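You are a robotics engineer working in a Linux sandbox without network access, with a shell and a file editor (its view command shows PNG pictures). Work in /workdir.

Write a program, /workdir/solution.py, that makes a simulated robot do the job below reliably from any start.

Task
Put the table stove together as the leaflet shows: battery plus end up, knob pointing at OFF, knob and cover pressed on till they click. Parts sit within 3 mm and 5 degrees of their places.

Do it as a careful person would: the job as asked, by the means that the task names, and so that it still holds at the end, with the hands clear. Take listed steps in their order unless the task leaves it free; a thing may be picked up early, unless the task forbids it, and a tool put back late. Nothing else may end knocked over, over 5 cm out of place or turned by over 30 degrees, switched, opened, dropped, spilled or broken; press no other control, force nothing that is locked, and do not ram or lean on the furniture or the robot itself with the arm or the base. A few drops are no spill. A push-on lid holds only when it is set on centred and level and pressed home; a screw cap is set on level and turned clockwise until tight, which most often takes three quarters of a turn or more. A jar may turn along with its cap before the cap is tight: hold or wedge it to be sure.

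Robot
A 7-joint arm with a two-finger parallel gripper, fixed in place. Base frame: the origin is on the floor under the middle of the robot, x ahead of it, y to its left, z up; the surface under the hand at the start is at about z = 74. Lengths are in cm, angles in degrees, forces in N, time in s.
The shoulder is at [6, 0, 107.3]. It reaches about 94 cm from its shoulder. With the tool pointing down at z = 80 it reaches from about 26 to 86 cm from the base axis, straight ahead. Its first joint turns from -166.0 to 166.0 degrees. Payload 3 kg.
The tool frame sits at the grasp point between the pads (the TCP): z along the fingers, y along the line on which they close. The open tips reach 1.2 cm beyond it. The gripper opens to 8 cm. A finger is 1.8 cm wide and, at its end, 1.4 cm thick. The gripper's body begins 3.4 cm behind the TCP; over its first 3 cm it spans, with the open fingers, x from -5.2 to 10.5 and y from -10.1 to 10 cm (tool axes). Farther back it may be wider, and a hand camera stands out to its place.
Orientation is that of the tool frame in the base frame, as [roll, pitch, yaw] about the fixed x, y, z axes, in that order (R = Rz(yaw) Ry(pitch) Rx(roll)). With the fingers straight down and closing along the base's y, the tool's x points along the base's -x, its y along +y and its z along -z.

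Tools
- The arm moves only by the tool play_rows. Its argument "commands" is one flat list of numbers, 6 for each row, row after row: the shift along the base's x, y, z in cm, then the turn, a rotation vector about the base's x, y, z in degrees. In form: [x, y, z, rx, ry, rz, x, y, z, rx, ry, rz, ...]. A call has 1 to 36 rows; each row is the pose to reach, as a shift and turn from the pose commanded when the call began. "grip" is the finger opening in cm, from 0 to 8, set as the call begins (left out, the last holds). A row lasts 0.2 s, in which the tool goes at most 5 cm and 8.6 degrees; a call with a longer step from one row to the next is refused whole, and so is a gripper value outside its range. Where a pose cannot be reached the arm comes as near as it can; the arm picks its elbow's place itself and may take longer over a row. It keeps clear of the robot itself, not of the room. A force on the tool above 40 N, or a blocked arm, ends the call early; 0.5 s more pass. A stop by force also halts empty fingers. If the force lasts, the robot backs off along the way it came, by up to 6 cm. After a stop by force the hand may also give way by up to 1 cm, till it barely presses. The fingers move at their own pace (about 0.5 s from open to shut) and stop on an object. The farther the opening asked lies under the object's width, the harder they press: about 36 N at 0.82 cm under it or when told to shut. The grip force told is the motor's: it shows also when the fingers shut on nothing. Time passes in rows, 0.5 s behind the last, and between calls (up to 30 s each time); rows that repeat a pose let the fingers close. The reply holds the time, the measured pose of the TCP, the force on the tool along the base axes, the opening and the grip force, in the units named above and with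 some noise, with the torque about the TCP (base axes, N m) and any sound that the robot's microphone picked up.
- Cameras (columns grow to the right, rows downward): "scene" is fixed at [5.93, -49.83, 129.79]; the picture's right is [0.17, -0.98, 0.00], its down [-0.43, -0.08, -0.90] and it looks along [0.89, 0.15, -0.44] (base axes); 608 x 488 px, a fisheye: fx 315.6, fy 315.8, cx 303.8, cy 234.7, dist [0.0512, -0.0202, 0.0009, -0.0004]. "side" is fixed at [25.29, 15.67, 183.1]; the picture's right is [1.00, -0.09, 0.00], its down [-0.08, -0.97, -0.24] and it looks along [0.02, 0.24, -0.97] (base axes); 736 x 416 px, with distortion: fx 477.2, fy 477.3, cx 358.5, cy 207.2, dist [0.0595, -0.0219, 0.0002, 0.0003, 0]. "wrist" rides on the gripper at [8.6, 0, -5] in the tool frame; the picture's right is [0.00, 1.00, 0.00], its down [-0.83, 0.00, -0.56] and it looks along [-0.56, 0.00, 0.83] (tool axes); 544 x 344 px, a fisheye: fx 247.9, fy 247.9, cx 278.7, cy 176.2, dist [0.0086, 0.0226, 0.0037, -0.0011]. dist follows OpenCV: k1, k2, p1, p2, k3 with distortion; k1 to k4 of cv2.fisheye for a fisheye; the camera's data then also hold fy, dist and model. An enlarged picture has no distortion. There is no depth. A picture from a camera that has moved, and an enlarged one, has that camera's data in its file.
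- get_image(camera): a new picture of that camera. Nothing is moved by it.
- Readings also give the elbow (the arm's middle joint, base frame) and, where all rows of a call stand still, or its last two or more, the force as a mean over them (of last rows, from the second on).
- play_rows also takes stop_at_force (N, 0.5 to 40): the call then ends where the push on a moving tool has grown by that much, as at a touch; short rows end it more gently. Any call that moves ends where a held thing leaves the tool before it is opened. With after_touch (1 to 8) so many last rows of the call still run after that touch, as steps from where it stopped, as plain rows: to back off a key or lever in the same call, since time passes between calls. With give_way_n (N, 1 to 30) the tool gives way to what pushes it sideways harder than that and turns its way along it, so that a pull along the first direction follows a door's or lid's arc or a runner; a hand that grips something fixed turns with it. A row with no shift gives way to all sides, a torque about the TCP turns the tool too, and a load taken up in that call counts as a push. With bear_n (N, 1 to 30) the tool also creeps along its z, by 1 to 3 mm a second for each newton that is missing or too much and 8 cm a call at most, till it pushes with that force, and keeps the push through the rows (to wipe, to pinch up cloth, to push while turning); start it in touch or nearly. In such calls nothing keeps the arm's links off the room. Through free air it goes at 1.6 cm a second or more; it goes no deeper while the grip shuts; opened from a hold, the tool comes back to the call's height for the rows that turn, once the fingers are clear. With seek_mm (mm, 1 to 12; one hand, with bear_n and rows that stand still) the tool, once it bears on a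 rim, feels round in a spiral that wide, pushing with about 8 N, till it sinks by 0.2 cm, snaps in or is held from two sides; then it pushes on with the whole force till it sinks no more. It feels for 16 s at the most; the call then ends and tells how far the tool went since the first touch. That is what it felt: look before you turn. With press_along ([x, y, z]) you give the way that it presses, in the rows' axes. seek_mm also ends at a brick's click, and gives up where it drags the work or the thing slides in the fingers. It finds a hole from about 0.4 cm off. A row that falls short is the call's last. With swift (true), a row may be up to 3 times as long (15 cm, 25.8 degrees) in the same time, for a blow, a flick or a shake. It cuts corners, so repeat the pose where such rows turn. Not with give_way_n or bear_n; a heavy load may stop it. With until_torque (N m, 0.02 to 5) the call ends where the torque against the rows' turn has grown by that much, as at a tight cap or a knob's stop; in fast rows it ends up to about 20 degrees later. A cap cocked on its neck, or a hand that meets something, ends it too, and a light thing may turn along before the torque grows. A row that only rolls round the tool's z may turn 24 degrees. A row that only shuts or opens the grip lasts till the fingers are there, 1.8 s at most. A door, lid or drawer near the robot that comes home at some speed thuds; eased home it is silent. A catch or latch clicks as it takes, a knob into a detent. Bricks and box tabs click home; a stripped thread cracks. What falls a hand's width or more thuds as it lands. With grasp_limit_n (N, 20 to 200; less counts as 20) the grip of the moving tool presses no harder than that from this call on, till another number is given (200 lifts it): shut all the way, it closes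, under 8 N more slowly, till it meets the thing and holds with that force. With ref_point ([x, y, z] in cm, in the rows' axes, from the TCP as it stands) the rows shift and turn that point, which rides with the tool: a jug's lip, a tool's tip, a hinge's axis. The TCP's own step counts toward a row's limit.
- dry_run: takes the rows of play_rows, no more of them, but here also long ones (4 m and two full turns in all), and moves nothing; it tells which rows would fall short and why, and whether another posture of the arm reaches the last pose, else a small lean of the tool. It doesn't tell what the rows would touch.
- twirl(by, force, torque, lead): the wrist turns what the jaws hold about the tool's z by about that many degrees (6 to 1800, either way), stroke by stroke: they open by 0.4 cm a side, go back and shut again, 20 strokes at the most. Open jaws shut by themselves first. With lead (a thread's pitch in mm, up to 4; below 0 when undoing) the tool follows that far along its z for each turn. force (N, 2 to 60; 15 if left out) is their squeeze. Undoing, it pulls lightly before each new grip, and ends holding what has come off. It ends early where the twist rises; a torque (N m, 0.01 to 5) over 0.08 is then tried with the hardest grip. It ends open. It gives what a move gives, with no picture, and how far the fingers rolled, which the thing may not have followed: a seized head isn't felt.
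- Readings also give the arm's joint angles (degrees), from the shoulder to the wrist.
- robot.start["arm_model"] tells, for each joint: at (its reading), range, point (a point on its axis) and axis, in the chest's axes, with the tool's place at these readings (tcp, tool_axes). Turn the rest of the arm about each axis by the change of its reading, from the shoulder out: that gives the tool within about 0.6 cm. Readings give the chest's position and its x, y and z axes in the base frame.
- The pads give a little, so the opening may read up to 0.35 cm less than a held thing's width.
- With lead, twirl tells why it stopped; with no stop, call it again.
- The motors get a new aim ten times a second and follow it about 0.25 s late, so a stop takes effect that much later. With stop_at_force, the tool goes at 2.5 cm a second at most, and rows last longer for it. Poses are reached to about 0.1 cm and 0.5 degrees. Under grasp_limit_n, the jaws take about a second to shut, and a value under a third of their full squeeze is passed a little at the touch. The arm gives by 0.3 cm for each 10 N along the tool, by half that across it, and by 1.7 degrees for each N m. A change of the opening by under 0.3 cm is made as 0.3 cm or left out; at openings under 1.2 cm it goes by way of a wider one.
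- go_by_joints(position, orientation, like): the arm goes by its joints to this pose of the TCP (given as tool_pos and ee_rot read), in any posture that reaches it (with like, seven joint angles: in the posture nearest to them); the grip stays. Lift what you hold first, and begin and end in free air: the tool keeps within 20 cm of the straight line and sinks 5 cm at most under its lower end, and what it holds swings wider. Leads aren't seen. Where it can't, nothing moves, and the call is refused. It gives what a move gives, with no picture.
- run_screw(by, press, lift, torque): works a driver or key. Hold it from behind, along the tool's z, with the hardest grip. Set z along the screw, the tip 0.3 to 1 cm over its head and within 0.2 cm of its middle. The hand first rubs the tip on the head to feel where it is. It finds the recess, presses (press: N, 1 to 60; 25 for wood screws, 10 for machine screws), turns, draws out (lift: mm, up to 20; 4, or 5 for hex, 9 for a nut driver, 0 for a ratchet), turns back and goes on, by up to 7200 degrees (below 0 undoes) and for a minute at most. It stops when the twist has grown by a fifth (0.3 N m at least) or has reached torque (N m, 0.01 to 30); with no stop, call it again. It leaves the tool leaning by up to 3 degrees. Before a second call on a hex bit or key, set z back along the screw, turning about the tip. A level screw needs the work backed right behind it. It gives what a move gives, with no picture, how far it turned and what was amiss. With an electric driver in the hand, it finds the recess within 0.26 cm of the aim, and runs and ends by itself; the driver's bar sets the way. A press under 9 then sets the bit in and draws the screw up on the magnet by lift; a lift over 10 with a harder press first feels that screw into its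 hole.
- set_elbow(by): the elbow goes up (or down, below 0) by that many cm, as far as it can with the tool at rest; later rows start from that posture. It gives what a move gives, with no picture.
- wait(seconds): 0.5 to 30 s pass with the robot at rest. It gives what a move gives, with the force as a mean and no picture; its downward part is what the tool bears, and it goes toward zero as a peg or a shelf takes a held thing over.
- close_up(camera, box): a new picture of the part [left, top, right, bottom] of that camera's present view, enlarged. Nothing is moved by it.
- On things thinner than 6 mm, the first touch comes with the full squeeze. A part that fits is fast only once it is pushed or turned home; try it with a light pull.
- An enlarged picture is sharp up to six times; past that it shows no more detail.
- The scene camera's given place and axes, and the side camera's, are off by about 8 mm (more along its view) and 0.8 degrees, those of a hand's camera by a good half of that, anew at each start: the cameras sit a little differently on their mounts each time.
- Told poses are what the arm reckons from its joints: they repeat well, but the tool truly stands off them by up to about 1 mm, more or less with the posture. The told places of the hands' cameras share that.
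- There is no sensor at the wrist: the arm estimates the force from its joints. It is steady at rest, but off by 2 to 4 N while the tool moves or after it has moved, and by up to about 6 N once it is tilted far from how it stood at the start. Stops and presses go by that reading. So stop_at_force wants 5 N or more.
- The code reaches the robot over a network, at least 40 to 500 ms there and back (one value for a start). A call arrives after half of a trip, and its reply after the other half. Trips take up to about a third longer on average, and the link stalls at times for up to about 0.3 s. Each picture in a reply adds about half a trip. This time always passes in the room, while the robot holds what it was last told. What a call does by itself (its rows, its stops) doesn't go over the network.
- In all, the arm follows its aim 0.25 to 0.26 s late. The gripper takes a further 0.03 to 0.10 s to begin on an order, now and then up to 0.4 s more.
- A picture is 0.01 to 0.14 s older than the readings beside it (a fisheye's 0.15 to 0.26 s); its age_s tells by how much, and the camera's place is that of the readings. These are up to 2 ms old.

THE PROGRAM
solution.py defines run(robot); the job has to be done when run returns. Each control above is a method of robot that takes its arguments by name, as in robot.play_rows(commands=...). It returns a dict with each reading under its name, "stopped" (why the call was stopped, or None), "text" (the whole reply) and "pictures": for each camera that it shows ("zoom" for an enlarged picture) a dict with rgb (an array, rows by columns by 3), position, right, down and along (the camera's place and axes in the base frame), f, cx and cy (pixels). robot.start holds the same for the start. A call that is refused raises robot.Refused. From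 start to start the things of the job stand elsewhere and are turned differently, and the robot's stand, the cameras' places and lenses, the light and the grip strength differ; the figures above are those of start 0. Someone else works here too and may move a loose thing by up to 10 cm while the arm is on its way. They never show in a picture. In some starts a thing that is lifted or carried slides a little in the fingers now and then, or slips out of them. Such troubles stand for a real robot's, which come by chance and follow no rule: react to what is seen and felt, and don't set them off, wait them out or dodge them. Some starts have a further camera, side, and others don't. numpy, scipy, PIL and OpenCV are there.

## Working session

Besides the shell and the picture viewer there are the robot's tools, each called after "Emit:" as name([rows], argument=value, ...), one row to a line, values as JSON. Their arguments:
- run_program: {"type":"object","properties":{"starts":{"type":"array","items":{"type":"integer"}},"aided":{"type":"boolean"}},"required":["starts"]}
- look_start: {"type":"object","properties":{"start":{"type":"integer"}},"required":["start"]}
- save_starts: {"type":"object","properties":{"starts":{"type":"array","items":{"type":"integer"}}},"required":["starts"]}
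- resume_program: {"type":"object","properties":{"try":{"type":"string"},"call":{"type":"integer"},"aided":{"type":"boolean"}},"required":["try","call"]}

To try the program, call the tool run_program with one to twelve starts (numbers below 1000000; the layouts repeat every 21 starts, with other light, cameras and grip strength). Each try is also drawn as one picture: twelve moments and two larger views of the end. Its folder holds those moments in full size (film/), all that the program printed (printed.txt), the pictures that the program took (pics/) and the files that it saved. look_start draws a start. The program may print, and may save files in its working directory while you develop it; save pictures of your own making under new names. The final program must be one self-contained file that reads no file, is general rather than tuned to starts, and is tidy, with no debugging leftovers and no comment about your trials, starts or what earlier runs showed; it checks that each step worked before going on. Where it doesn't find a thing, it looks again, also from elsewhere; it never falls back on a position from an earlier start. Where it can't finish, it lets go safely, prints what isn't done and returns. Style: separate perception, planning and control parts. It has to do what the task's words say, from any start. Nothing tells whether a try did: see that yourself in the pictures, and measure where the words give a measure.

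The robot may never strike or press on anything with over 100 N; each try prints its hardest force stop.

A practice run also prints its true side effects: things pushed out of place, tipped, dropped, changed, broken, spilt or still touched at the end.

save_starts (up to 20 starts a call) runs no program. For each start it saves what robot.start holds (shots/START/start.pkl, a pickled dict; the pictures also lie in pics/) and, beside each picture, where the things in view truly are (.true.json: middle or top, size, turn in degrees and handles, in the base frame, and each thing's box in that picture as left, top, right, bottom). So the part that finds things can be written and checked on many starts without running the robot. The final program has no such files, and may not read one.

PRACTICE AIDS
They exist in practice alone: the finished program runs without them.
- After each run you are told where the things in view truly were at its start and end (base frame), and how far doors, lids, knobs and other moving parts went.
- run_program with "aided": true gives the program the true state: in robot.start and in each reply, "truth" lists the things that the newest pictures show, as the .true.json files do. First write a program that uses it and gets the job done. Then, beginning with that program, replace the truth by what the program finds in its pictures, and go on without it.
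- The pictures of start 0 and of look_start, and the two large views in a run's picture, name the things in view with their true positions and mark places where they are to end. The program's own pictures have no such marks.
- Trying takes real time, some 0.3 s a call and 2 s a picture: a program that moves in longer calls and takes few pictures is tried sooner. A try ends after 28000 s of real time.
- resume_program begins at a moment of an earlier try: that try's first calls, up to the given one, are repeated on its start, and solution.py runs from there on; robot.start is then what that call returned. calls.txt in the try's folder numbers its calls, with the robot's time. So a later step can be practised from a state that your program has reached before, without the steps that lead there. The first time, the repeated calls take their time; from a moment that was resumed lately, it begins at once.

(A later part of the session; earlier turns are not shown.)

View /workdir/tmp/side6.png

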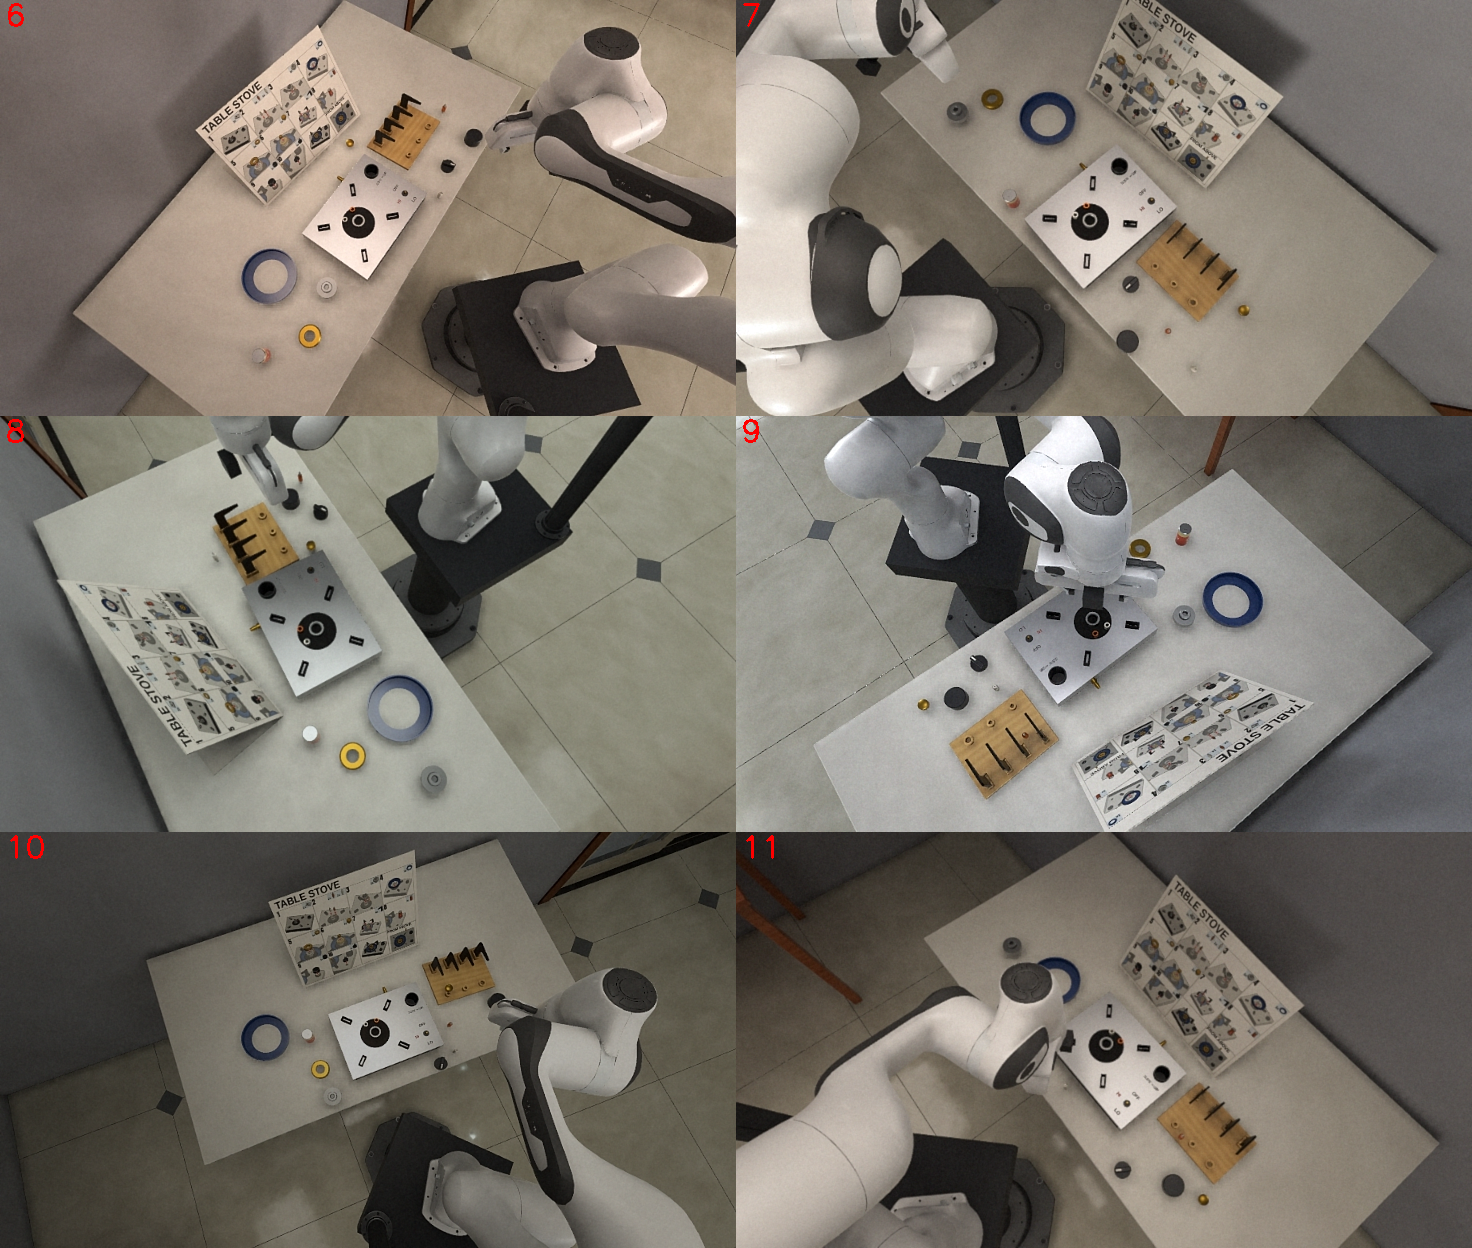

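View /workdir/tmp/side12.png

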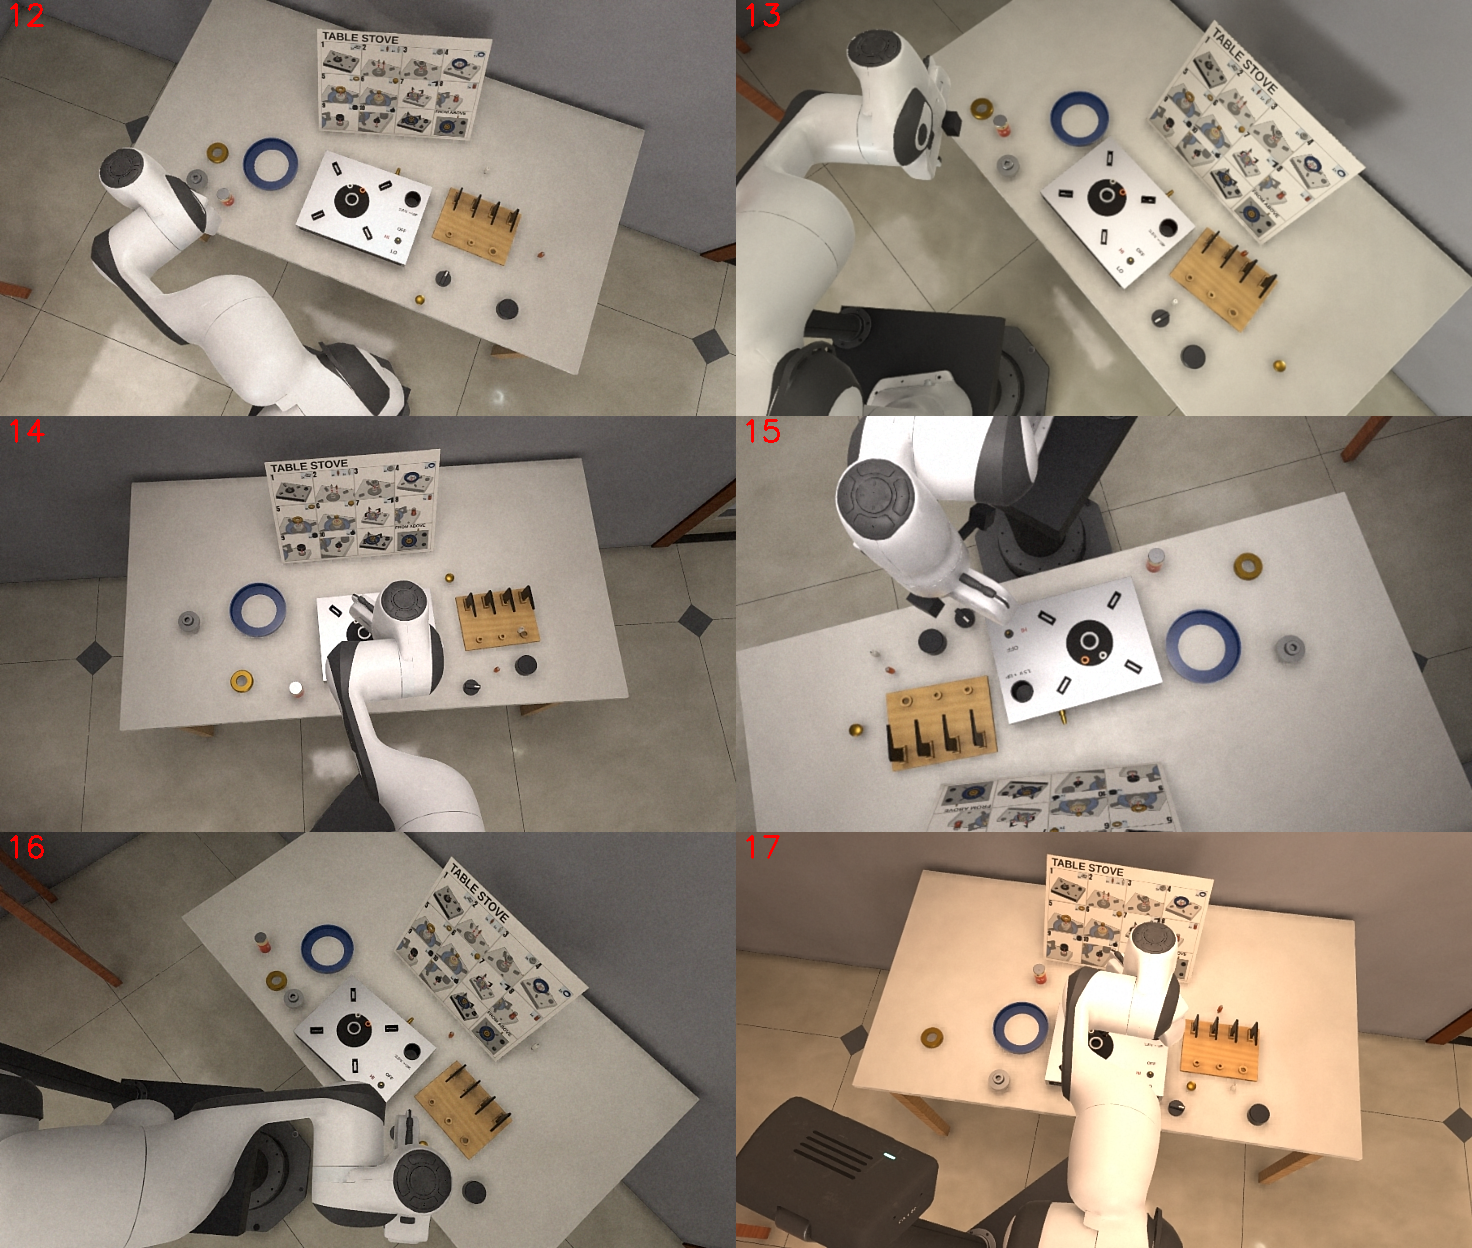

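```bash
cd /workdir; python3 - <<'E'
import json,glob,numpy as np
for s in range(21):
    T={}
    for f in glob.glob(f'/workdir/shots/{s}/pics/*.true.json'):
        for t in json.load(open(f))['things']:
            T[(t['name'],tuple(t['centre']))]=t
    st=[t for t in T.values() if t['name']=='table stove']
    print('---',s,[(t['centre'],t['yaw'],t['size']) for t in st])
    o=[]
    for k in sorted(T):
        t=T[k]
        if t['name']=='table stove': continue
        o.append(f"{t['name'].split()[-1]}({t['centre'][0]:.0f},{t['centre'][1]:.0f},{t['foot_top_z'][0]:.0f}"+(f",y{t['yaw']:.0f}" if t['name'] in('leaflet','parts stand','support fin') else '')+(f",T{t['tilt']}" if t['tilt'] else '')+")")
    print(' '.join(o))
E
```

```text
--- 0 [([31.5, 39.6, 77.5], -52.0, [30.0, 24.6, 7.0])]
battery(16,83,74) cover(45,18,74) head(5,51,74) cap(51,8,74) pan(19,63,74) probe(64,33,74) ring(4,68,74) igniter(40,21,74) leaflet(64,57,74,y-49) stand(58,23,74,y-45) knob(40,14,74) fin(55,30,75,y45) fin(58,26,75,y45) fin(62,23,75,y45) fin(65,19,75,y45)
--- 1 [([48.5, 54.1, 77.5], -46.0, [30.0, 24.6, 7.0])]
battery(8,66,74) cover(65,13,74) head(40,38,74) cap(51,28,74) pan(25,74,74) probe(74,18,74) ring(16,85,74) igniter(70,50,74) knob(54,23,74) fin(68,42,75,y44) fin(72,38,75,y44) fin(75,34,75,y44) fin(79,31,75,y44)
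--- 2 [([38.0, 38.0, 77.5], -45.0, [30.0, 24.6, 7.0])]
battery(22,74,74) cover(55,9,74) head(15,48,74) cap(74,13,74) pan(25,59,74) probe(55,44,74) ring(4,54,74) igniter(48,13,74) knob(44,16,74) fin(57,27,75,y44) fin(61,23,75,y44) fin(64,20,75,y44) fin(68,16,75,y44)
--- 3 [([37.8, 38.4, 77.5], -52.0, [30.0, 24.6, 7.0])]
battery(2,70,74) cover(55,4,74) head(16,46,74) cap(69,32,74) pan(18,65,74) probe(50,6,74) ring(9,51,74) igniter(62,14,75) stand(61,21,74,y-45) knob(52,13,74) fin(57,28,75,y45) fin(61,25,75,y45) fin(64,21,75,y45) fin(68,18,75,y45)
--- 4 [([38.5, 36.9, 77.5], -45.0, [30.0, 24.6, 7.0])]
battery(-0,64,74) cover(55,2,74) head(15,42,74) cap(71,10,74) pan(20,64,74) probe(64,6,74) ring(7,53,74) igniter(48,5,74) stand(59,20,74,y-45) knob(48,11,74) fin(56,27,75,y45) fin(60,24,75,y45) fin(63,20,75,y45) fin(66,17,75,y45)
--- 5 [([46.9, 48.0, 77.5], -47.0, [30.0, 24.6, 7.0])]
battery(31,40,74) cover(67,8,74) head(20,53,74) cap(65,24,75) pan(29,71,74) probe(85,30,74) ring(8,67,74) igniter(43,29,74) knob(52,22,74) fin(64,36,75,y52) fin(68,33,75,y52) fin(72,30,75,y52) fin(76,27,75,y52)
--- 6 [([41.6, 42.7, 77.5], -47.0, [30.0, 24.6, 7.0])]
battery(10,75,74) cover(59,4,74) head(23,56,74) cap(65,41,74) pan(30,71,74) probe(70,10,74) ring(12,63,74) igniter(42,19,74) knob(51,14,74) fin(62,31,75,y45) fin(65,28,75,y45) fin(69,24,75,y45) fin(72,21,75,y45)
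--- 7 [([47.8, -0.6, 77.5], -3.0, [30.0, 24.6, 7.0])]
battery(35,16,74) cover(31,-27,74) head(40,44,74) cap(56,-41,74) pan(57,27,74) probe(40,-32,74) ring(50,42,74) igniter(38,-42,74) knob(41,-19,74) fin(56,-18,75,y1) fin(56,-23,75,y1) fin(56,-28,75,y1) fin(57,-33,75,y1)
--- 8 [([53.0, 8.3, 77.5], -93.0, [30.0, 24.6, 7.0])]
battery(65,31,74) cover(39,-26,74) head(47,53,74) cap(41,-10,74) pan(45,36,74) probe(34,-30,74) ring(59,40,74) igniter(64,-20,74) leaflet(81,5,74,y-80) stand(53,-19,74,y-90) knob(34,-18,74) fin(56,-26,75,y0) fin(56,-22,75,y0) fin(56,-16,75,y0) fin(56,-12,75,y0)
--- 9 [([30.0, 42.7, 77.5], -44.0, [30.0, 24.6, 7.0])]
battery(-2,64,74) cover(49,15,74) head(21,66,74) cap(51,8,74) pan(14,78,74) probe(55,33,75) ring(2,54,74) igniter(45,24,74) leaflet(54,66,74,y-50) knob(40,18,74) fin(53,35,75,y47) fin(57,32,75,y47) fin(61,29,75,y47) fin(64,25,75,y47)
--- 10 [([38.0, 38.0, 77.5], -45.0, [30.0, 24.6, 7.0])]
battery(26,58,74) cover(61,8,74) head(12,44,74) cap(59,24,75) pan(20,71,74) probe(47,19,74) ring(18,51,74) igniter(40,14,74) knob(35,17,74) fin(62,30,75,y42) fin(65,26,75,y42) fin(69,22,75,y42) fin(72,18,75,y42)
--- 11 [([39.6, 46.9, 77.5], -44.0, [30.0, 24.6, 7.0])]
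battery(8,56,74) cover(56,17,74) head(6,76,74) cap(63,15,74) pan(19,67,74) probe(57,28,75) ring(14,50,74) igniter(27,37,74) knob(43,19,74) fin(60,38,75,y46) fin(63,34,75,y46) fin(67,31,75,y46) fin(71,27,75,y46)
--- 12 [([55.6, 14.1, 77.5], -89.0, [30.0, 24.6, 7.0])]
battery(44,49,74) cover(43,-29,74) head(45,58,74) cap(37,-8,74) pan(57,42,74) probe(60,-33,74) ring(55,58,74) igniter(76,-13,74) knob(45,-12,74) fin(64,-23,75,y-1) fin(64,-18,75,y-1) fin(64,-13,75,y-1) fin(64,-8,75,y-1)
--- 13 [([41.6, 48.6, 77.5], -45.0, [30.0, 24.6, 7.0])]
battery(11,67,74) cover(60,16,74) head(14,57,74) cap(78,16,74) pan(30,72,74) probe(70,40,75) ring(4,73,74) igniter(55,28,74) knob(52,24,74) fin(62,41,75,y55) fin(66,38,75,y55) fin(70,35,75,y55) fin(74,32,75,y55)
--- 14 [([43.9, 41.7, 77.5], -43.0, [30.0, 24.6, 7.0])]
battery(19,47,74) cover(63,7,74) head(13,80,74) cap(68,37,74) pan(28,70,74) probe(56,12,74) ring(11,59,74) igniter(69,14,75) knob(49,14,74) fin(64,27,75,y49) fin(68,24,75,y49) fin(72,20,75,y49) fin(76,17,75,y49)
--- 15 [([38.3, 38.3, 77.5], -45.0, [30.0, 24.6, 7.0])]
battery(13,43,74) cover(50,12,74) head(16,74,74) cap(71,9,74) pan(24,59,74) probe(58,8,74) ring(4,60,74) igniter(57,4,74) stand(62,22,74,y-50) knob(42,15,74) fin(59,30,75,y40) fin(62,26,75,y40) fin(66,22,75,y40) fin(69,18,75,y40)
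--- 16 [([42.9, 36.5, 77.5], -39.0, [30.0, 24.6, 7.0])]
battery(12,62,74) cover(71,1,74) head(22,46,74) cap(58,10,74) pan(30,63,74) probe(65,39,74) ring(16,52,74) igniter(86,38,74) stand(68,20,74,y-46) knob(52,13,74) fin(65,28,75,y44) fin(68,24,75,y44) fin(72,21,75,y44) fin(75,17,75,y44)
--- 17 [([38.0, 38.0, 77.5], -45.0, [30.0, 24.6, 7.0])]
battery(35,67,74) cover(57,2,74) head(10,48,74) cap(48,17,74) pan(22,57,74) probe(69,29,74) ring(2,69,74) igniter(57,10,74) stand(62,20,74,y-45) knob(42,15,74) fin(58,28,75,y45) fin(62,24,75,y45) fin(65,21,75,y45) fin(69,17,75,y45)
--- 18 [([27.7, 44.1, 77.5], 134.0, [30.0, 24.6, 7.0])]
battery(-6,62,74) cover(43,15,74) head(6,56,74) cap(39,29,74) pan(19,78,74) probe(57,9,74) ring(1,67,74) igniter(46,50,74) knob(37,22,74) fin(51,36,75,y46) fin(54,33,75,y46) fin(58,30,75,y46) fin(61,26,75,y46)
--- 19 [([43.7, 43.9, 77.5], -32.0, [30.0, 24.6, 7.0])]
battery(25,87,74) cover(64,15,74) head(9,76,74) cap(74,40,74) pan(28,68,74) probe(83,18,74) ring(11,61,74) igniter(77,38,74) knob(53,23,74) fin(65,35,75,y45) fin(69,31,75,y45) fin(72,28,75,y45) fin(76,24,75,y45)
--- 20 [([29.9, 40.8, 77.5], -132.0, [30.0, 24.6, 7.0])]
battery(9,47,74) cover(51,4,74) head(6,55,74) cap(44,13,74) pan(14,66,74) probe(39,11,74) ring(-5,80,74) igniter(27,17,74) knob(38,17,74) fin(45,31,75,y45) fin(48,27,75,y45) fin(52,24,75,y45) fin(55,20,75,y45)
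```

```bash
cd /workdir; cat > solution.py <<'E'
import numpy as np, cv2, time
def run(robot):
    print([m for m in dir(robot) if not m.startswith('_')])
    r=robot.close_up(camera='side',box=[400,0,660,230])
    print(r['text']); print({k:v for k,v in r.items() if k not in('pictures','text')})
    for c,p in r['pictures'].items(): print(c,{a:(b if a!='rgb' else b.shape) for a,b in p.items()})
    r=robot.go_by_joints(position=[48,42,100],orientation=[180,25,-139])
    print(r['text'])
    r=robot.get_image(camera='wrist')
    print(r['text'])
    for c,p in r['pictures'].items(): print(c,{a:(b if a!='rgb' else b.shape) for a,b in p.items()})
    r=robot.play_rows(commands=[0,0,1,0,0,0])
    print(r['text']); print(r['pictures'].keys()); print({k:v for k,v in r.items() if k not in('pictures','text')})
    r=robot.close_up(camera='wrist',box=[136,0,408,172])
    for c,p in r['pictures'].items(): print(c,{a:(b if a!='rgb' else b.shape) for a,b in p.items()})
    print(r['text'])
E
```

```text
(no output)
```

Emit:
run_program(starts=[0], aided=true)

```text
start 0: the program ran to its end; ended at 3 s after 5 calls; force stops 0; side effects: none; picture: runs/004_start0/film.png
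truly, at the start (base frame, cm): table stove middle [31.5, 39.6, 77.5], turned -52.0 degrees; igniter middle [40.1, 20.7, 76.2], turned 52.0 degrees; flame probe middle [63.6, 33.1, 76.4], turned -123.0 degrees; burner head middle [5.0, 50.9, 76.3], turned 6.0 degrees; flame ring middle [4.3, 68.2, 74.7], turned 175.0 degrees; centre cap middle [51.3, 7.6, 75.2], turned -39.0 degrees; drip pan middle [18.7, 63.3, 75.0], turned -43.0 degrees; support fin middle [54.7, 29.9, 78.7], turned 45.0 degrees; support fin middle [58.3, 26.3, 78.7], turned 45.0 degrees; support fin middle [61.8, 22.8, 78.7], turned 45.0 degrees; support fin middle [65.4, 19.3, 78.7], turned 45.0 degrees; battery middle [15.5, 83.0, 77.1], turned -170.0 degrees; battery cover middle [45.3, 18.4, 75.4], turned 140.0 degrees; stove knob middle [40.2, 13.5, 75.4], turned -111.0 degrees; parts stand middle [58.2, 22.7, 75.2], turned -45.0 degrees; leaflet middle [63.8, 57.0, 87.3], turned -49.0 degrees
truly, at the end (base frame, cm): table stove middle [31.5, 39.6, 77.5], turned -52.0 degrees; igniter middle [40.1, 20.7, 76.2], turned 52.0 degrees; flame probe middle [63.6, 33.1, 76.4], turned -123.0 degrees; burner head middle [5.0, 50.9, 76.3], turned 6.0 degrees; flame ring middle [4.3, 68.2, 74.7], turned 175.0 degrees; centre cap middle [51.3, 7.6, 75.2], turned -39.0 degrees; drip pan middle [18.7, 63.3, 75.0], turned -43.0 degrees; support fin middle [54.7, 29.9, 78.7], turned 45.0 degrees; support fin middle [58.3, 26.3, 78.7], turned 45.0 degrees; support fin middle [61.8, 22.8, 78.7], turned 45.0 degrees; support fin middle [65.4, 19.3, 78.7], turned 45.0 degrees; battery middle [15.5, 83.0, 77.1], turned -170.0 degrees; battery cover middle [45.3, 18.4, 75.4], turned 140.0 degrees; stove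 knob middle [40.2, 13.5, 75.4], turned -111.0 degrees; leaflet middle [63.8, 57.0, 87.3], turned -49.0 degrees; parts stand middle [58.2, 22.7, 75.2], turned -45.0 degrees
': [[1.0, 0.0, 0.0001], [0.0, 1.0, 0.0001], [-0.0001, -0.0001, 1.0]], 'truth': [{'name': 'table stove', 'centre': [31.5, 39.6, 77.5], 'size': [30.0, 24.6, 7.0], 'yaw': -52.0, 'tilt': 0, 'foot_top_z': [74.0, 81.0]}, {'name': 'igniter', 'centre': [40.1, 20.7, 76.2], 'size': [1.2, 1.2, 4.5], 'yaw': 52.0, 'tilt': 0, 'foot_top_z': [74.0, 78.5]}, {'name': 'flame probe', 'centre': [63.6, 33.1, 76.4], 'size': [1.2, 1.2, 4.8], 'yaw': -123.0, 'tilt': 0, 'foot_top_z': [74.0, 78.8]}, {'name': 'burner head', 'centre': [5.0, 50.9, 76.3], 'size': [5.4, 5.4, 4.6], 'yaw': 6.0, 'tilt': 0, 'foot_top_z': [74.0, 78.6]}, {'name': 'flame ring', 'centre': [4.3, 68.2, 74.7], 'size': [5.8, 5.8, 1.3], 'yaw': 175.0, 'tilt': 0, 'foot_top_z': [74.0, 75.3]}, {'name': 'centre cap', 'centre': [51.3, 7.6, 75.2], 'size': [2.4, 2.4, 2.4], 'yaw': -39.0, 'tilt': 0, 'foot_top_z': [74.0, 76.3]}, {'name': 'drip pan', 'centre': [18.7, 63.3, 75.0], 'size': [14.9, 14.9, 2.0], 'yaw': -43.0, 'tilt': 0, 'foot_top_z': [74.0, 76.0]}, {'name': 'support fin', 'centre': [54.7, 29.9, 78.7], 'size': [6.6, 0.5, 7.4], 'yaw': 45.0, 'tilt': 0, 'foot_top_z': [75.0, 82.4]}, {'name': 'support fin', 'centre': [58.3, 26.3, 78.7], 'size': [6.6, 0.5, 7.4], 'yaw': 45.0, 'tilt': 0, 'foot_top_z': [75.0, 82.4]}, {'name': 'support fin', 'centre': [61.8, 22.8, 78.7], 'size': [6.6, 0.5, 7.4], 'yaw': 45.0, 'tilt': 0, 'foot_top_z': [75.0, 82.4]}, {'name': 'support fin', 'centre': [65.4, 19.3, 78.7], 'size': [6.6, 0.5, 7.4], 'yaw': 45.0, 'tilt': 0, 'foot_top_z': [75.0, 82.4]}, {'name': 'battery', 'centre': [15.5, 83.0, 77.1], 'size': [3.3, 3.3, 6.2], 'yaw': -170.0, 'tilt': 0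, 'foot_top_z': [74.0, 80.1]}, {'name': 'battery cover', 'centre': [45.3, 18.4, 75.4], 'size': [5.0, 5.0, 2.9], 'yaw': 140.0, 'tilt': 0, 'foot_top_z': [74.0, 76.9]}, {'name': 'stove knob', 'centre': [40.2, 13.5, 75.4], 'size': [4.0, 4.0, 2.8], 'yaw': -111.0, 'tilt': 0, 'foot_top_z': [74.0, 76.8]}, {'name': 'leaflet', 'centre': [63.8, 57.0, 87.3], 'size': [42.0, 19.3, 26.5], 'yaw': -49.0, 'tilt': 0, 'foot_top_z': [74.0, 100.5]}, {'name': 'parts stand', 'centre': [58.2, 22.7, 75.2], 'size': [20.0, 15.0, 2.4], 'yaw': -45.0, 'tilt': 0, 'foot_top_z': [74.0, 76.4]}]}
zoom {'position': array([ 40.66,  35.45, 101.82]), 'right': array([-0.6537,  0.7568, -0.0023]), 'down': array([0.387 , 0.337 , 0.8583]), 'along': array([ 0.6503,  0.5601, -0.5131]), 'f': 368.4, 'cx': 288.6, 'cy': 453.2, 'age_s': 0.189, 'rgb': (544, 544, 3)}
1.49 times; it has an f, cx and cy of its own
```

```bash
cd /workdir; ls -R runs/004_start0; cut -c1-900 runs/004_start0/printed.txt; cat runs/004_start0/calls.txt; for f in runs/004_start0/pics/*.json; do echo $f; cut -c1-400 $f; echo; done
```

```text
runs/004_start0:
calls.txt
film
film.png
pics
printed.txt
solution.py

runs/004_start0/film:
00_0s.png
01_0s.png
02_0s.png
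03_0s.png
04_0s.png
05_0s.png
06_3s.png
07_3s.png
08_3s.png
09_3s.png
10_3s.png
11_3s.png

runs/004_start0/pics:
000_scene.json
000_scene.png
000_side.json
000_side.png
000_wrist.json
000_wrist.png
001_zoom.json
001_zoom.png
003_wrist.json
003_wrist.png
005_zoom.json
005_zoom.png
['Refused', 'start']
1.83 times; it has an f, cx and cy of its own
{'stopped': None, '1.83 times; it has an f, cx and cy of its own': '', 'truth': [{'name': 'table stove', 'centre': [31.5, 39.6, 77.5], 'size': [30.0, 24.6, 7.0], 'yaw': -52.0, 'tilt': 0, 'foot_top_z': [74.0, 81.0]}, {'name': 'igniter', 'centre': [40.1, 20.7, 76.2], 'size': [1.2, 1.2, 4.5], 'yaw': 52.0, 'tilt': 0, 'foot_top_z': [74.0, 78.5]}, {'name': 'flame probe', 'centre': [63.6, 33.1, 76.4], 'size': [1.2, 1.2, 4.8], 'yaw': -123.0, 'tilt': 0, 'foot_top_z': [74.0, 78.8]}, {'name': 'burner head', 'centre': [5.0, 50.9, 76.3], 'size': [5.4, 5.4, 4.6], 'yaw': 6.0, 'tilt': 0, 'foot_top_z': [74.0, 78.6]}, {'name': 'flame ring', 'centre': [4.3, 68.2, 74.7], 'size': [5.8, 5.8, 1.3], 'yaw': 175.0, 'tilt': 0, 'foot_top_z': [74.0, 75.3]}, {'name': 'centre cap', 'centre': [51.3, 7.6, 75.2], 'size': [2.4, 2.4, 2.4], 'yaw': -39.0, 'tilt': 0, 'foot_top_z': [74.0, 76.3]}, {'name': 'drip pan', 'centre':
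zoom {'position': array([ 25.29,  15.67, 183.1 ]), 'right': array([ 0.9962, -0.087 ,  0.    ]), 'down': array([-0.0844, -0.966 , -0.2444]), 'along': array([ 0.0213,  0.2435, -0.9697]), 'f': 871.5, 'cx': 62.8, 'cy': 374.4, 'age_s': 0.105, 'rgb': (416, 736, 3)}
t: 1.7
tool_pos: [48.0, 42.05, 100.04]
ee_rot: [-179.9, 24.9, -139.1]
force: [-2.2, -1.4, -0.4]
wrist_torque: [0.09, -0.26, 0.22]
gripper_width: 8.0
grip_force: 0.1
joint angles: [42.9, 4.9, 2.0, 133.0, -6.4, 17.4, 9.5]
elbow: [13.81, 7.62, 138.1]
chest position: [-0.01, -0.02, 107.3]
chest axes: [[1.0, 0.0, 0.0], [0.0, 1.0, 0.0], [0.0, 0.0, 1.0]]
taken
wrist {'position': array([ 40.65,  35.55, 100.83]), 'right': array([-0.6548,  0.7558, -0.0025]), 'down': array([0.3866, 0.3379, 0.8581]), 'along': array([ 0.6493,  0.5609, -0.5134]), 'f': 247.9, 'cx': 278.7, 'cy': 176.2, 'fy': 247.9, 'dist': array([ 0.0086,  0.0226,  0.0037, -0.0011]), 'model': 'fisheye', 'age_s': 0.171, 'rgb': (344, 544, 3)}
t: 2.5
tool_pos: [47.99, 41.93, 101.03]
ee_rot: [-179.9, 24.9, -139.2]
force: [-2.9, -0.6, -1.3]
wrist_torque: [0.23, -0.3, -0.22]
gripper_width: 8.0
grip_force: 0.0
joint angles: [42.7, 3.7, 2.1, 132.8, -5.8, 18.7, 9.0]
elbow: [13.29, 7.2, 138.29]
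joints allow a turn about the tool's z of: [110.0, -220.0]
chest position: [-0.01, -0.03, 107.3]
chest axes: [[1.0, 0.0, 0.0001], [0.0, 1.0, 0.0001], [-0.0001, -0.0001, 1.0]]
dict_keys([])
{'stopped': None, 't': 2.5, 'tool_pos': [47.99, 41.93, 101.03], 'ee_rot': [-179.9, 24.9, -139.2], 'force': [-2.9, -0.6, -1.3], 'wrist_torque': [0.23, -0.3, -0.22], 'gripper_width': 8.0, 'grip_force': 0.0, 'joint angles': [42.7, 3.7, 2.1, 132.8, -5.8, 18.7, 9.0], 'elbow': [13.29, 7.2, 138.29], "joints allow a turn about the tool's z of": [110.0, -220.0], 'chest position': [-0.01, -0.03, 107.3], 'chest axes': [[1.0, 0.0, 0.0001], [0.0, 1.0, 0.0001], [-0.0001, -0.0001, 1.0]], 'truth': [{'name': 'table stove', 'centre': [31.5, 39.6, 77.5], 'size': [30.0, 24.6, 7.0], 'yaw': -52.0, 'tilt': 0, 'foot_top_z': [74.0, 81.0]}, {'name': 'igniter', 'centre': [40.1, 20.7, 76.2], 'size': [1.2, 1.2, 4.5], 'yaw': 52.0, 'tilt': 0, 'foot_top_z': [74.0, 78.5]}, {'name': 'flame probe', 'centre': [63.6, 33.1, 76.4], 'size': [1.2, 1.2, 4.8], 'yaw': -123.0, 'tilt': 0, 'foot_top_z': [74.0, 78.8]}, {'name': 'burne
zoom {'position': array([ 40.66,  35.45, 101.82]), 'right': array([-0.6537,  0.7568, -0.0023]), 'down': array([0.387 , 0.337 , 0.8583]), 'along': array([ 0.6503,  0.5601, -0.5131]), 'f': 368.4, 'cx': 288.6, 'cy': 453.2, 'age_s': 0.189, 'rgb': (544, 544, 3)}
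1.49 times; it has an f, cx and cy of its own
1 0.1 s close_up
2 1.7 s go_by_joints
3 1.7 s get_image
4 2.5 s play_rows
5 2.6 s close_up
runs/004_start0/pics/000_scene.json
{"position": [5.93, -49.83, 129.79], "right": [0.1723, -0.985, 0.0], "down": [-0.4324, -0.0757, -0.8985], "along": [0.8851, 0.1548, -0.439], "f": 315.6, "cx": 303.8, "cy": 234.7, "fy": 315.8, "dist": [0.0512, -0.0202, 0.0009, -0.0004], "model": "fisheye", "age_s": 0.251}

runs/004_start0/pics/000_side.json
{"position": [25.29, 15.67, 183.1], "right": [0.9962, -0.087, 0.0], "down": [-0.0844, -0.966, -0.2444], "along": [0.0213, 0.2435, -0.9697], "f": 477.2, "cx": 358.5, "cy": 207.2, "fy": 477.3, "dist": [0.0595, -0.0219, 0.0002, 0.0003, 0], "model": "radial", "age_s": 0.112}

runs/004_start0/pics/000_wrist.json
{"position": [33.44, 33.54, 106.51], "right": [-0.0012, 1.0, -0.0019], "down": [0.8268, 0.0021, 0.5626], "along": [0.5626, -0.0008, -0.8268], "f": 247.9, "cx": 278.7, "cy": 176.2, "fy": 247.9, "dist": [0.0086, 0.0226, 0.0037, -0.0011], "model": "fisheye", "age_s": 0.18}

runs/004_start0/pics/001_zoom.json
{"position": [25.29, 15.67, 183.1], "right": [0.9962, -0.087, 0.0], "down": [-0.0844, -0.966, -0.2444], "along": [0.0213, 0.2435, -0.9697], "f": 871.5, "cx": 62.8, "cy": 374.4, "age_s": 0.105}

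runs/004_start0/pics/003_wrist.json
{"position": [40.65, 35.55, 100.83], "right": [-0.6548, 0.7558, -0.0025], "down": [0.3866, 0.3379, 0.8581], "along": [0.6493, 0.5609, -0.5134], "f": 247.9, "cx": 278.7, "cy": 176.2, "fy": 247.9, "dist": [0.0086, 0.0226, 0.0037, -0.0011], "model": "fisheye", "age_s": 0.171}

runs/004_start0/pics/005_zoom.json
{"position": [40.66, 35.45, 101.82], "right": [-0.6537, 0.7568, -0.0023], "down": [0.387, 0.337, 0.8583], "along": [0.6503, 0.5601, -0.5131], "f": 368.4, "cx": 288.6, "cy": 453.2, "age_s": 0.189}
```

View /workdir/runs/004_start0/film.png

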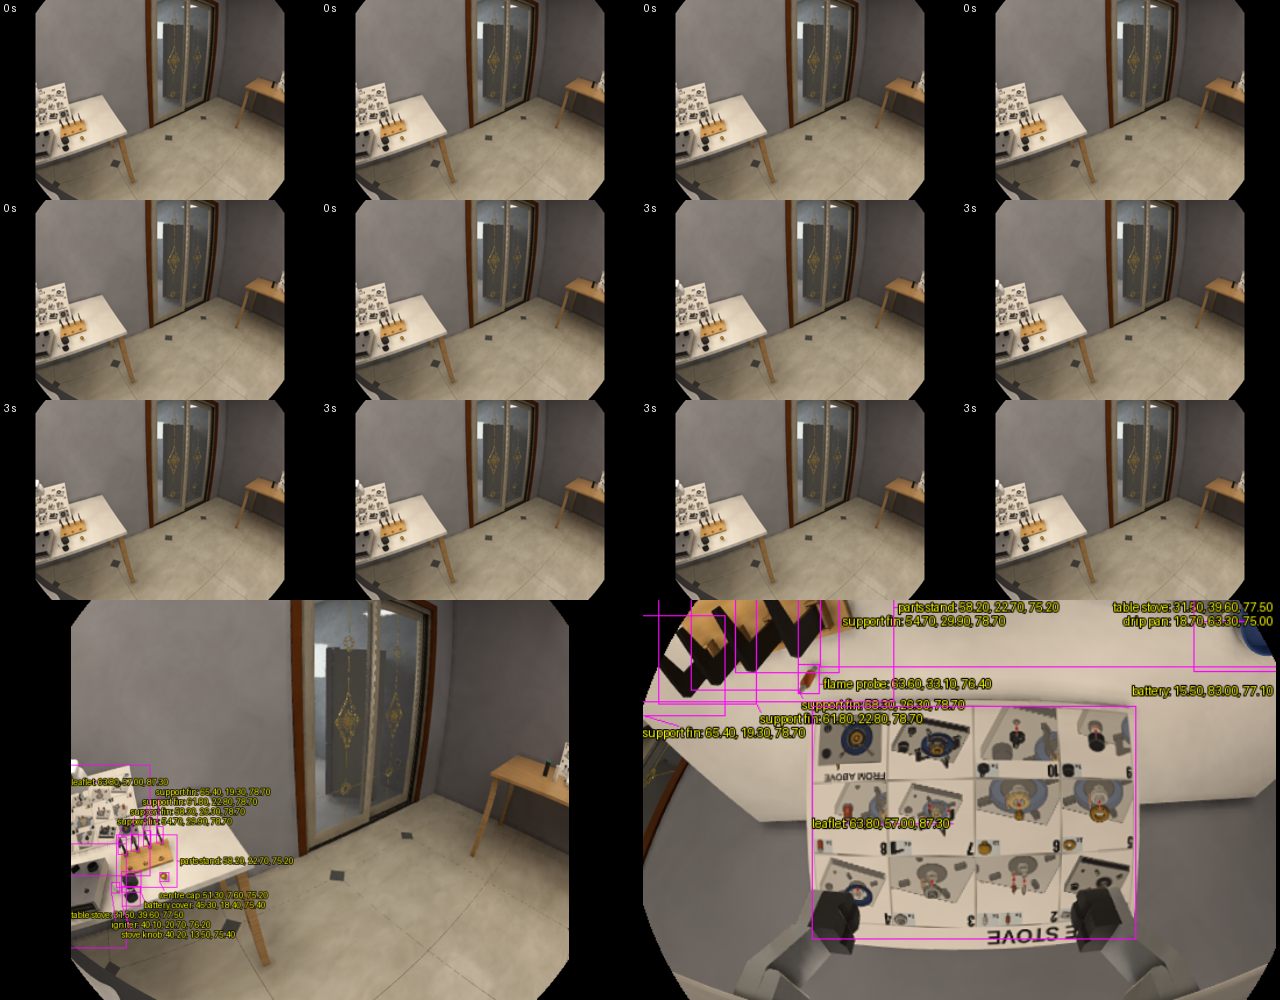

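```bash
cd /workdir; mkdir -p dev; cat > dev/xlib.py <<'E'
import numpy as np, cv2, time, os, pickle
from scipy.spatial.transform import Rotation as Rot
def Rof(r): return Rot.from_euler('xyz',r['ee_rot'],degrees=True).as_matrix()
def project(p,X):
    X=np.atleast_2d(np.asarray(X,float))-p['position']
    x,y,z=X@p['right'],X@p['down'],X@p['along']
    if p.get('model')=='fisheye':
        r=np.hypot(x,y)+1e-12; t=np.arctan2(r,z); k=p['dist']
        d=t*(1+k[0]*t**2+k[1]*t**4+k[2]*t**6+k[3]*t**8)
        return np.stack([p['cx']+p['f']*d*x/r,p['cy']+p['fy']*d*y/r],1)
    return np.stack([p['cx']+p['f']*x/z,p['cy']+p['f']*y/z],1)
def toolR(heading,pitch=0):
    return Rot.from_euler('xyz',[180,pitch,heading+180],degrees=True).as_matrix()
CAMP=np.array([8.6,0,-5]); CAMA=np.array([-0.5626,0,0.8268])
def look(robot,target,heading,pitch,dist):
    R=toolR(heading,pitch)
    pos=np.array(target)-R@CAMA*dist-R@CAMP
    r=robot.go_by_joints(position=pos.tolist(),orientation=Rot.from_matrix(R).as_euler('xyz',degrees=True).tolist())
    robot.wait(seconds=0.5)
    return r
def zoom(robot,cam,target,half):
    u=project(cam,target)[0]
    d=np.linalg.norm(np.array(target)-cam['position'])
    h=half/d*cam['f']
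    return robot.close_up(camera='wrist',box=[float(u[0]-h),float(u[1]-h),float(u[0]+h),float(u[1]+h)])
E
cat dev/xlib.py > solution.py; cat >> solution.py <<'E'
def run(robot):
    print(os.getcwd(), os.cpu_count())
    T={}
    for t in robot.start['truth']: T.setdefault(t['name'],[]).append(t)
    r=robot.go_by_joints(position=[46,40.5,102],orientation=[180,30,-139])
    robot.wait(seconds=0.5)
    cam=robot.get_image(camera='wrist')['pictures']['wrist']
    c=np.array([63.8,57.0,87.3]); u=np.array([np.cos(np.radians(-49)),np.sin(np.radians(-49)),0]); n=np.array([-u[1],u[0],0])
    up=n*0.5+np.array([0,0,0.866])
    for j in (1,0,-1):
        for i in (-1.5,-.5,.5,1.5):
            r=zoom(robot,cam,c+u*i*10.2+up*(j*8.8-1.5)-n*1.5,6.2); print(r['text'])
    robot.go_by_joints(position=[40,30,105],orientation=[180,0,-139])
    for name,heading,pitch,dist,half in [('igniter',20,25,22,3),('flame probe',100,5,25,3),('burner head',90,25,22,4),('flame ring',90,25,22,4),('centre cap',0,25,22,2.5),('drip pan',70,15,25,9),('battery',70,25,22,4),('battery cover',0,20,24,4),('stove knob',0,20,24,3.5),('parts stand',-30,15,30,12),('table stove',40,0,34,17)]:
        t=T[name][0]
        try:
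            robot.play_rows(commands=[0,0,4,0,0,0,0,0,8,0,0,0,0,0,12,0,0,0])
            look(robot,np.array(t['centre'])+[0,0,12],heading,pitch,dist)
            r=look(robot,t['centre'],heading,pitch,dist)
            cam=robot.get_image(camera='wrist')['pictures']['wrist']
            z=zoom(robot,cam,t['centre'],half); print(name,r['tool_pos'],r['joint angles'],z['text'])
        except robot.Refused as e: print(name,e)
E
```

```text
(no output)
```

Emit:
run_program(starts=[0], aided=true)

```text
start 0: the program ran to its end; ended at 88 s after 88 calls; force stops 0; side effects: none; picture: runs/005_start0/film.png
truly, at the start (base frame, cm): table stove middle [31.5, 39.6, 77.5], turned -52.0 degrees; igniter middle [40.1, 20.7, 76.2], turned 52.0 degrees; flame probe middle [63.6, 33.1, 76.4], turned -123.0 degrees; burner head middle [5.0, 50.9, 76.3], turned 6.0 degrees; flame ring middle [4.3, 68.2, 74.7], turned 175.0 degrees; centre cap middle [51.3, 7.6, 75.2], turned -39.0 degrees; drip pan middle [18.7, 63.3, 75.0], turned -43.0 degrees; support fin middle [54.7, 29.9, 78.7], turned 45.0 degrees; support fin middle [58.3, 26.3, 78.7], turned 45.0 degrees; support fin middle [61.8, 22.8, 78.7], turned 45.0 degrees; support fin middle [65.4, 19.3, 78.7], turned 45.0 degrees; battery middle [15.5, 83.0, 77.1], turned -170.0 degrees; battery cover middle [45.3, 18.4, 75.4], turned 140.0 degrees; stove knob middle [40.2, 13.5, 75.4], turned -111.0 degrees; parts stand middle [58.2, 22.7, 75.2], turned -45.0 degrees; leaflet middle [63.8, 57.0, 87.3], turned -49.0 degrees
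truly, at the end (base frame, cm): table stove middle [31.5, 39.6, 77.5], turned -52.0 degrees; igniter middle [40.1, 20.7, 76.2], turned 52.0 degrees; flame probe middle [63.6, 33.1, 76.4], turned -123.0 degrees; burner head middle [5.0, 50.9, 76.3], turned 6.0 degrees; flame ring middle [4.3, 68.2, 74.7], turned 175.0 degrees; centre cap middle [51.3, 7.6, 75.2], turned -39.0 degrees; drip pan middle [18.7, 63.3, 75.0], turned -43.0 degrees; support fin middle [54.7, 29.9, 78.7], turned 45.0 degrees; support fin middle [58.3, 26.3, 78.7], turned 45.0 degrees; support fin middle [61.8, 22.8, 78.7], turned 45.0 degrees; support fin middle [65.4, 19.3, 78.7], turned 45.0 degrees; battery middle [15.5, 83.0, 77.1], turned -170.0 degrees; battery cover middle [45.3, 18.4, 75.4], turned 140.0 degrees; stove knob middle [40.2, 13.5, 75.4], turned -111.0 degrees; parts stand middle [58.2, 22.7, 75.2], turned -45.0 degrees
/workdir/runs/005_start0 2
5.54 times; it has an f, cx and cy of its own
6.03 times; it has an f, cx and cy of its own
6.03 times; it has an f, cx and cy of its own
5.61 times; it has an f, cx and cy of its own
5.63 times; it has an f, cx and cy of its own
6.09 times; it has an f, cx and cy of its own
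6.10 times; it has an f, cx and cy of its own
5.70 times; it has an f, cx and cy of its own
5.27 times; it has an f, cx and cy of its own
5.75 times; it has an f, cx and cy of its own
5.76 times; it has an f, cx and cy of its own
5.35 times; it has an f, cx and cy of its own
igniter [31.63, 17.61, 86.56] [-25.3, -16.7, 83.9, 163.0, 134.5, 0.7, -93.4] 7.87 times; it has an f, cx and cy of its own
flame probe [64.82, 26.42, 91.57] [42.1, 28.1, -20.7, 105.6, 19.4, 48.5, -89.1] 8.19 times; it has an f, cx and cy of its own
burner head [5.02, 41.95, 86.69] [51.8, 7.1, 48.3, 163.8, 34.9, -16.1, -27.0] 5.90 times; it has an f, cx and cy of its own
flame ring [4.25, 59.16, 85.08] [95.3, 24.4, -2.1, 133.7, 8.7, -3.0, -5.4] 5.91 times; it has an f, cx and cy of its own
centre cap [42.28, 7.62, 85.58] [92.1, -17.1, -94.9, 159.1, -114.4, 15.2, 105.0] 8.19 times; it has an f, cx and cy of its own
drip pan [15.53, 54.49, 88.77] [89.7, 14.0, -9.3, 136.9, -2.5, 14.5, 13.3] 2.78 times; it has an f, cx and cy of its own
battery [12.47, 74.57, 87.48] [100.3, 41.8, -16.1, 98.1, 7.5, 17.5, 13.8] 5.87 times; it has an f, cx and cy of its own
battery cover [35.6, 18.39, 87.65] [37.4, -9.8, -15.0, 167.6, -72.7, 10.4, 93.3] 6.41 times; it has an f, cx and cy of its own
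stove knob it found no way there; nothing moved
parts stand [46.82, 29.22, 92.22] [27.6, 4.2, 10.0, 139.4, -27.5, 33.6, 90.5] 2.44 times; it has an f, cx and cy of its own
table stove [23.44, 32.8, 100.61] [67.8, -26.3, -5.9, 155.5, -3.2, 50.7, 24.3] 1.83 times; it has an f, cx and cy of its own
```

```bash
cd /workdir; ls runs/005_start0/pics/*.png; cat > dev/mont.py <<'E'
import sys,cv2,numpy as np
def mont(ims,out,cols=3,size=None,rot=False,labels=None):
    L=[]
    for i,im in enumerate(ims):
        name=labels[i] if labels else ''
        if isinstance(im,str):
            name=name or im.split('/')[-1][:-4]; im=cv2.imread(im)
        if rot: im=im[::-1,::-1].copy()
        if size:
            s=min(size[0]/im.shape[1],size[1]/im.shape[0]); im=cv2.resize(im,None,fx=s,fy=s,interpolation=cv2.INTER_AREA if s<1 else cv2.INTER_CUBIC)
        im=np.ascontiguousarray(im)
        if im.ndim==2: im=cv2.cvtColor(im,cv2.COLOR_GRAY2BGR)
        cv2.putText(im,name,(3,14),0,0.5,(0,0,255),1); L.append(im)
    h=max(i.shape[0] for i in L); w=max(i.shape[1] for i in L); rows=(len(L)+cols-1)//cols
    M=np.zeros((rows*h,cols*w,3),np.uint8)
    for k,im in enumerate(L): M[k//cols*h:k//cols*h+im.shape[0],k%cols*w:k%cols*w+im.shape[1]]=im
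    cv2.imwrite(out,M)
if __name__=='__main__':
    out,cols,sz,rot=sys.argv[1:5]
    mont(sys.argv[5:],out,int(cols),(int(sz),int(sz)) if int(sz) else None,rot=='1')
E
python3 dev/mont.py tmp/leaf.png 4 480 1 $(ls runs/005_start0/pics/*zoom.png | head -12);python3 dev/mont.py tmp/parts.png 4 480 1 $(ls runs/005_start0/pics/*zoom.png | tail -n +13)
```

```text
runs/005_start0/pics/000_scene.png
runs/005_start0/pics/000_side.png
runs/005_start0/pics/000_wrist.png
runs/005_start0/pics/003_wrist.png
runs/005_start0/pics/004_zoom.png
runs/005_start0/pics/005_zoom.png
runs/005_start0/pics/006_zoom.png
runs/005_start0/pics/007_zoom.png
runs/005_start0/pics/008_zoom.png
runs/005_start0/pics/009_zoom.png
runs/005_start0/pics/010_zoom.png
runs/005_start0/pics/011_zoom.png
runs/005_start0/pics/012_zoom.png
runs/005_start0/pics/013_zoom.png
runs/005_start0/pics/014_zoom.png
runs/005_start0/pics/015_zoom.png
runs/005_start0/pics/025_wrist.png
runs/005_start0/pics/026_zoom.png
runs/005_start0/pics/033_wrist.png
runs/005_start0/pics/034_zoom.png
runs/005_start0/pics/041_wrist.png
runs/005_start0/pics/042_zoom.png
runs/005_start0/pics/050_wrist.png
runs/005_start0/pics/051_zoom.png
runs/005_start0/pics/058_wrist.png
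runs/005_start0/pics/059_zoom.png
runs/005_start0/pics/066_wrist.png
runs/005_start0/pics/067_zoom.png
runs/005_start0/pics/075_wrist.png
runs/005_start0/pics/076_zoom.png
runs/005_start0/pics/083_wrist.png
runs/005_start0/pics/084_zoom.png
runs/005_start0/pics/094_wrist.png
runs/005_start0/pics/095_zoom.png
runs/005_start0/pics/102_wrist.png
runs/005_start0/pics/103_zoom.png
```

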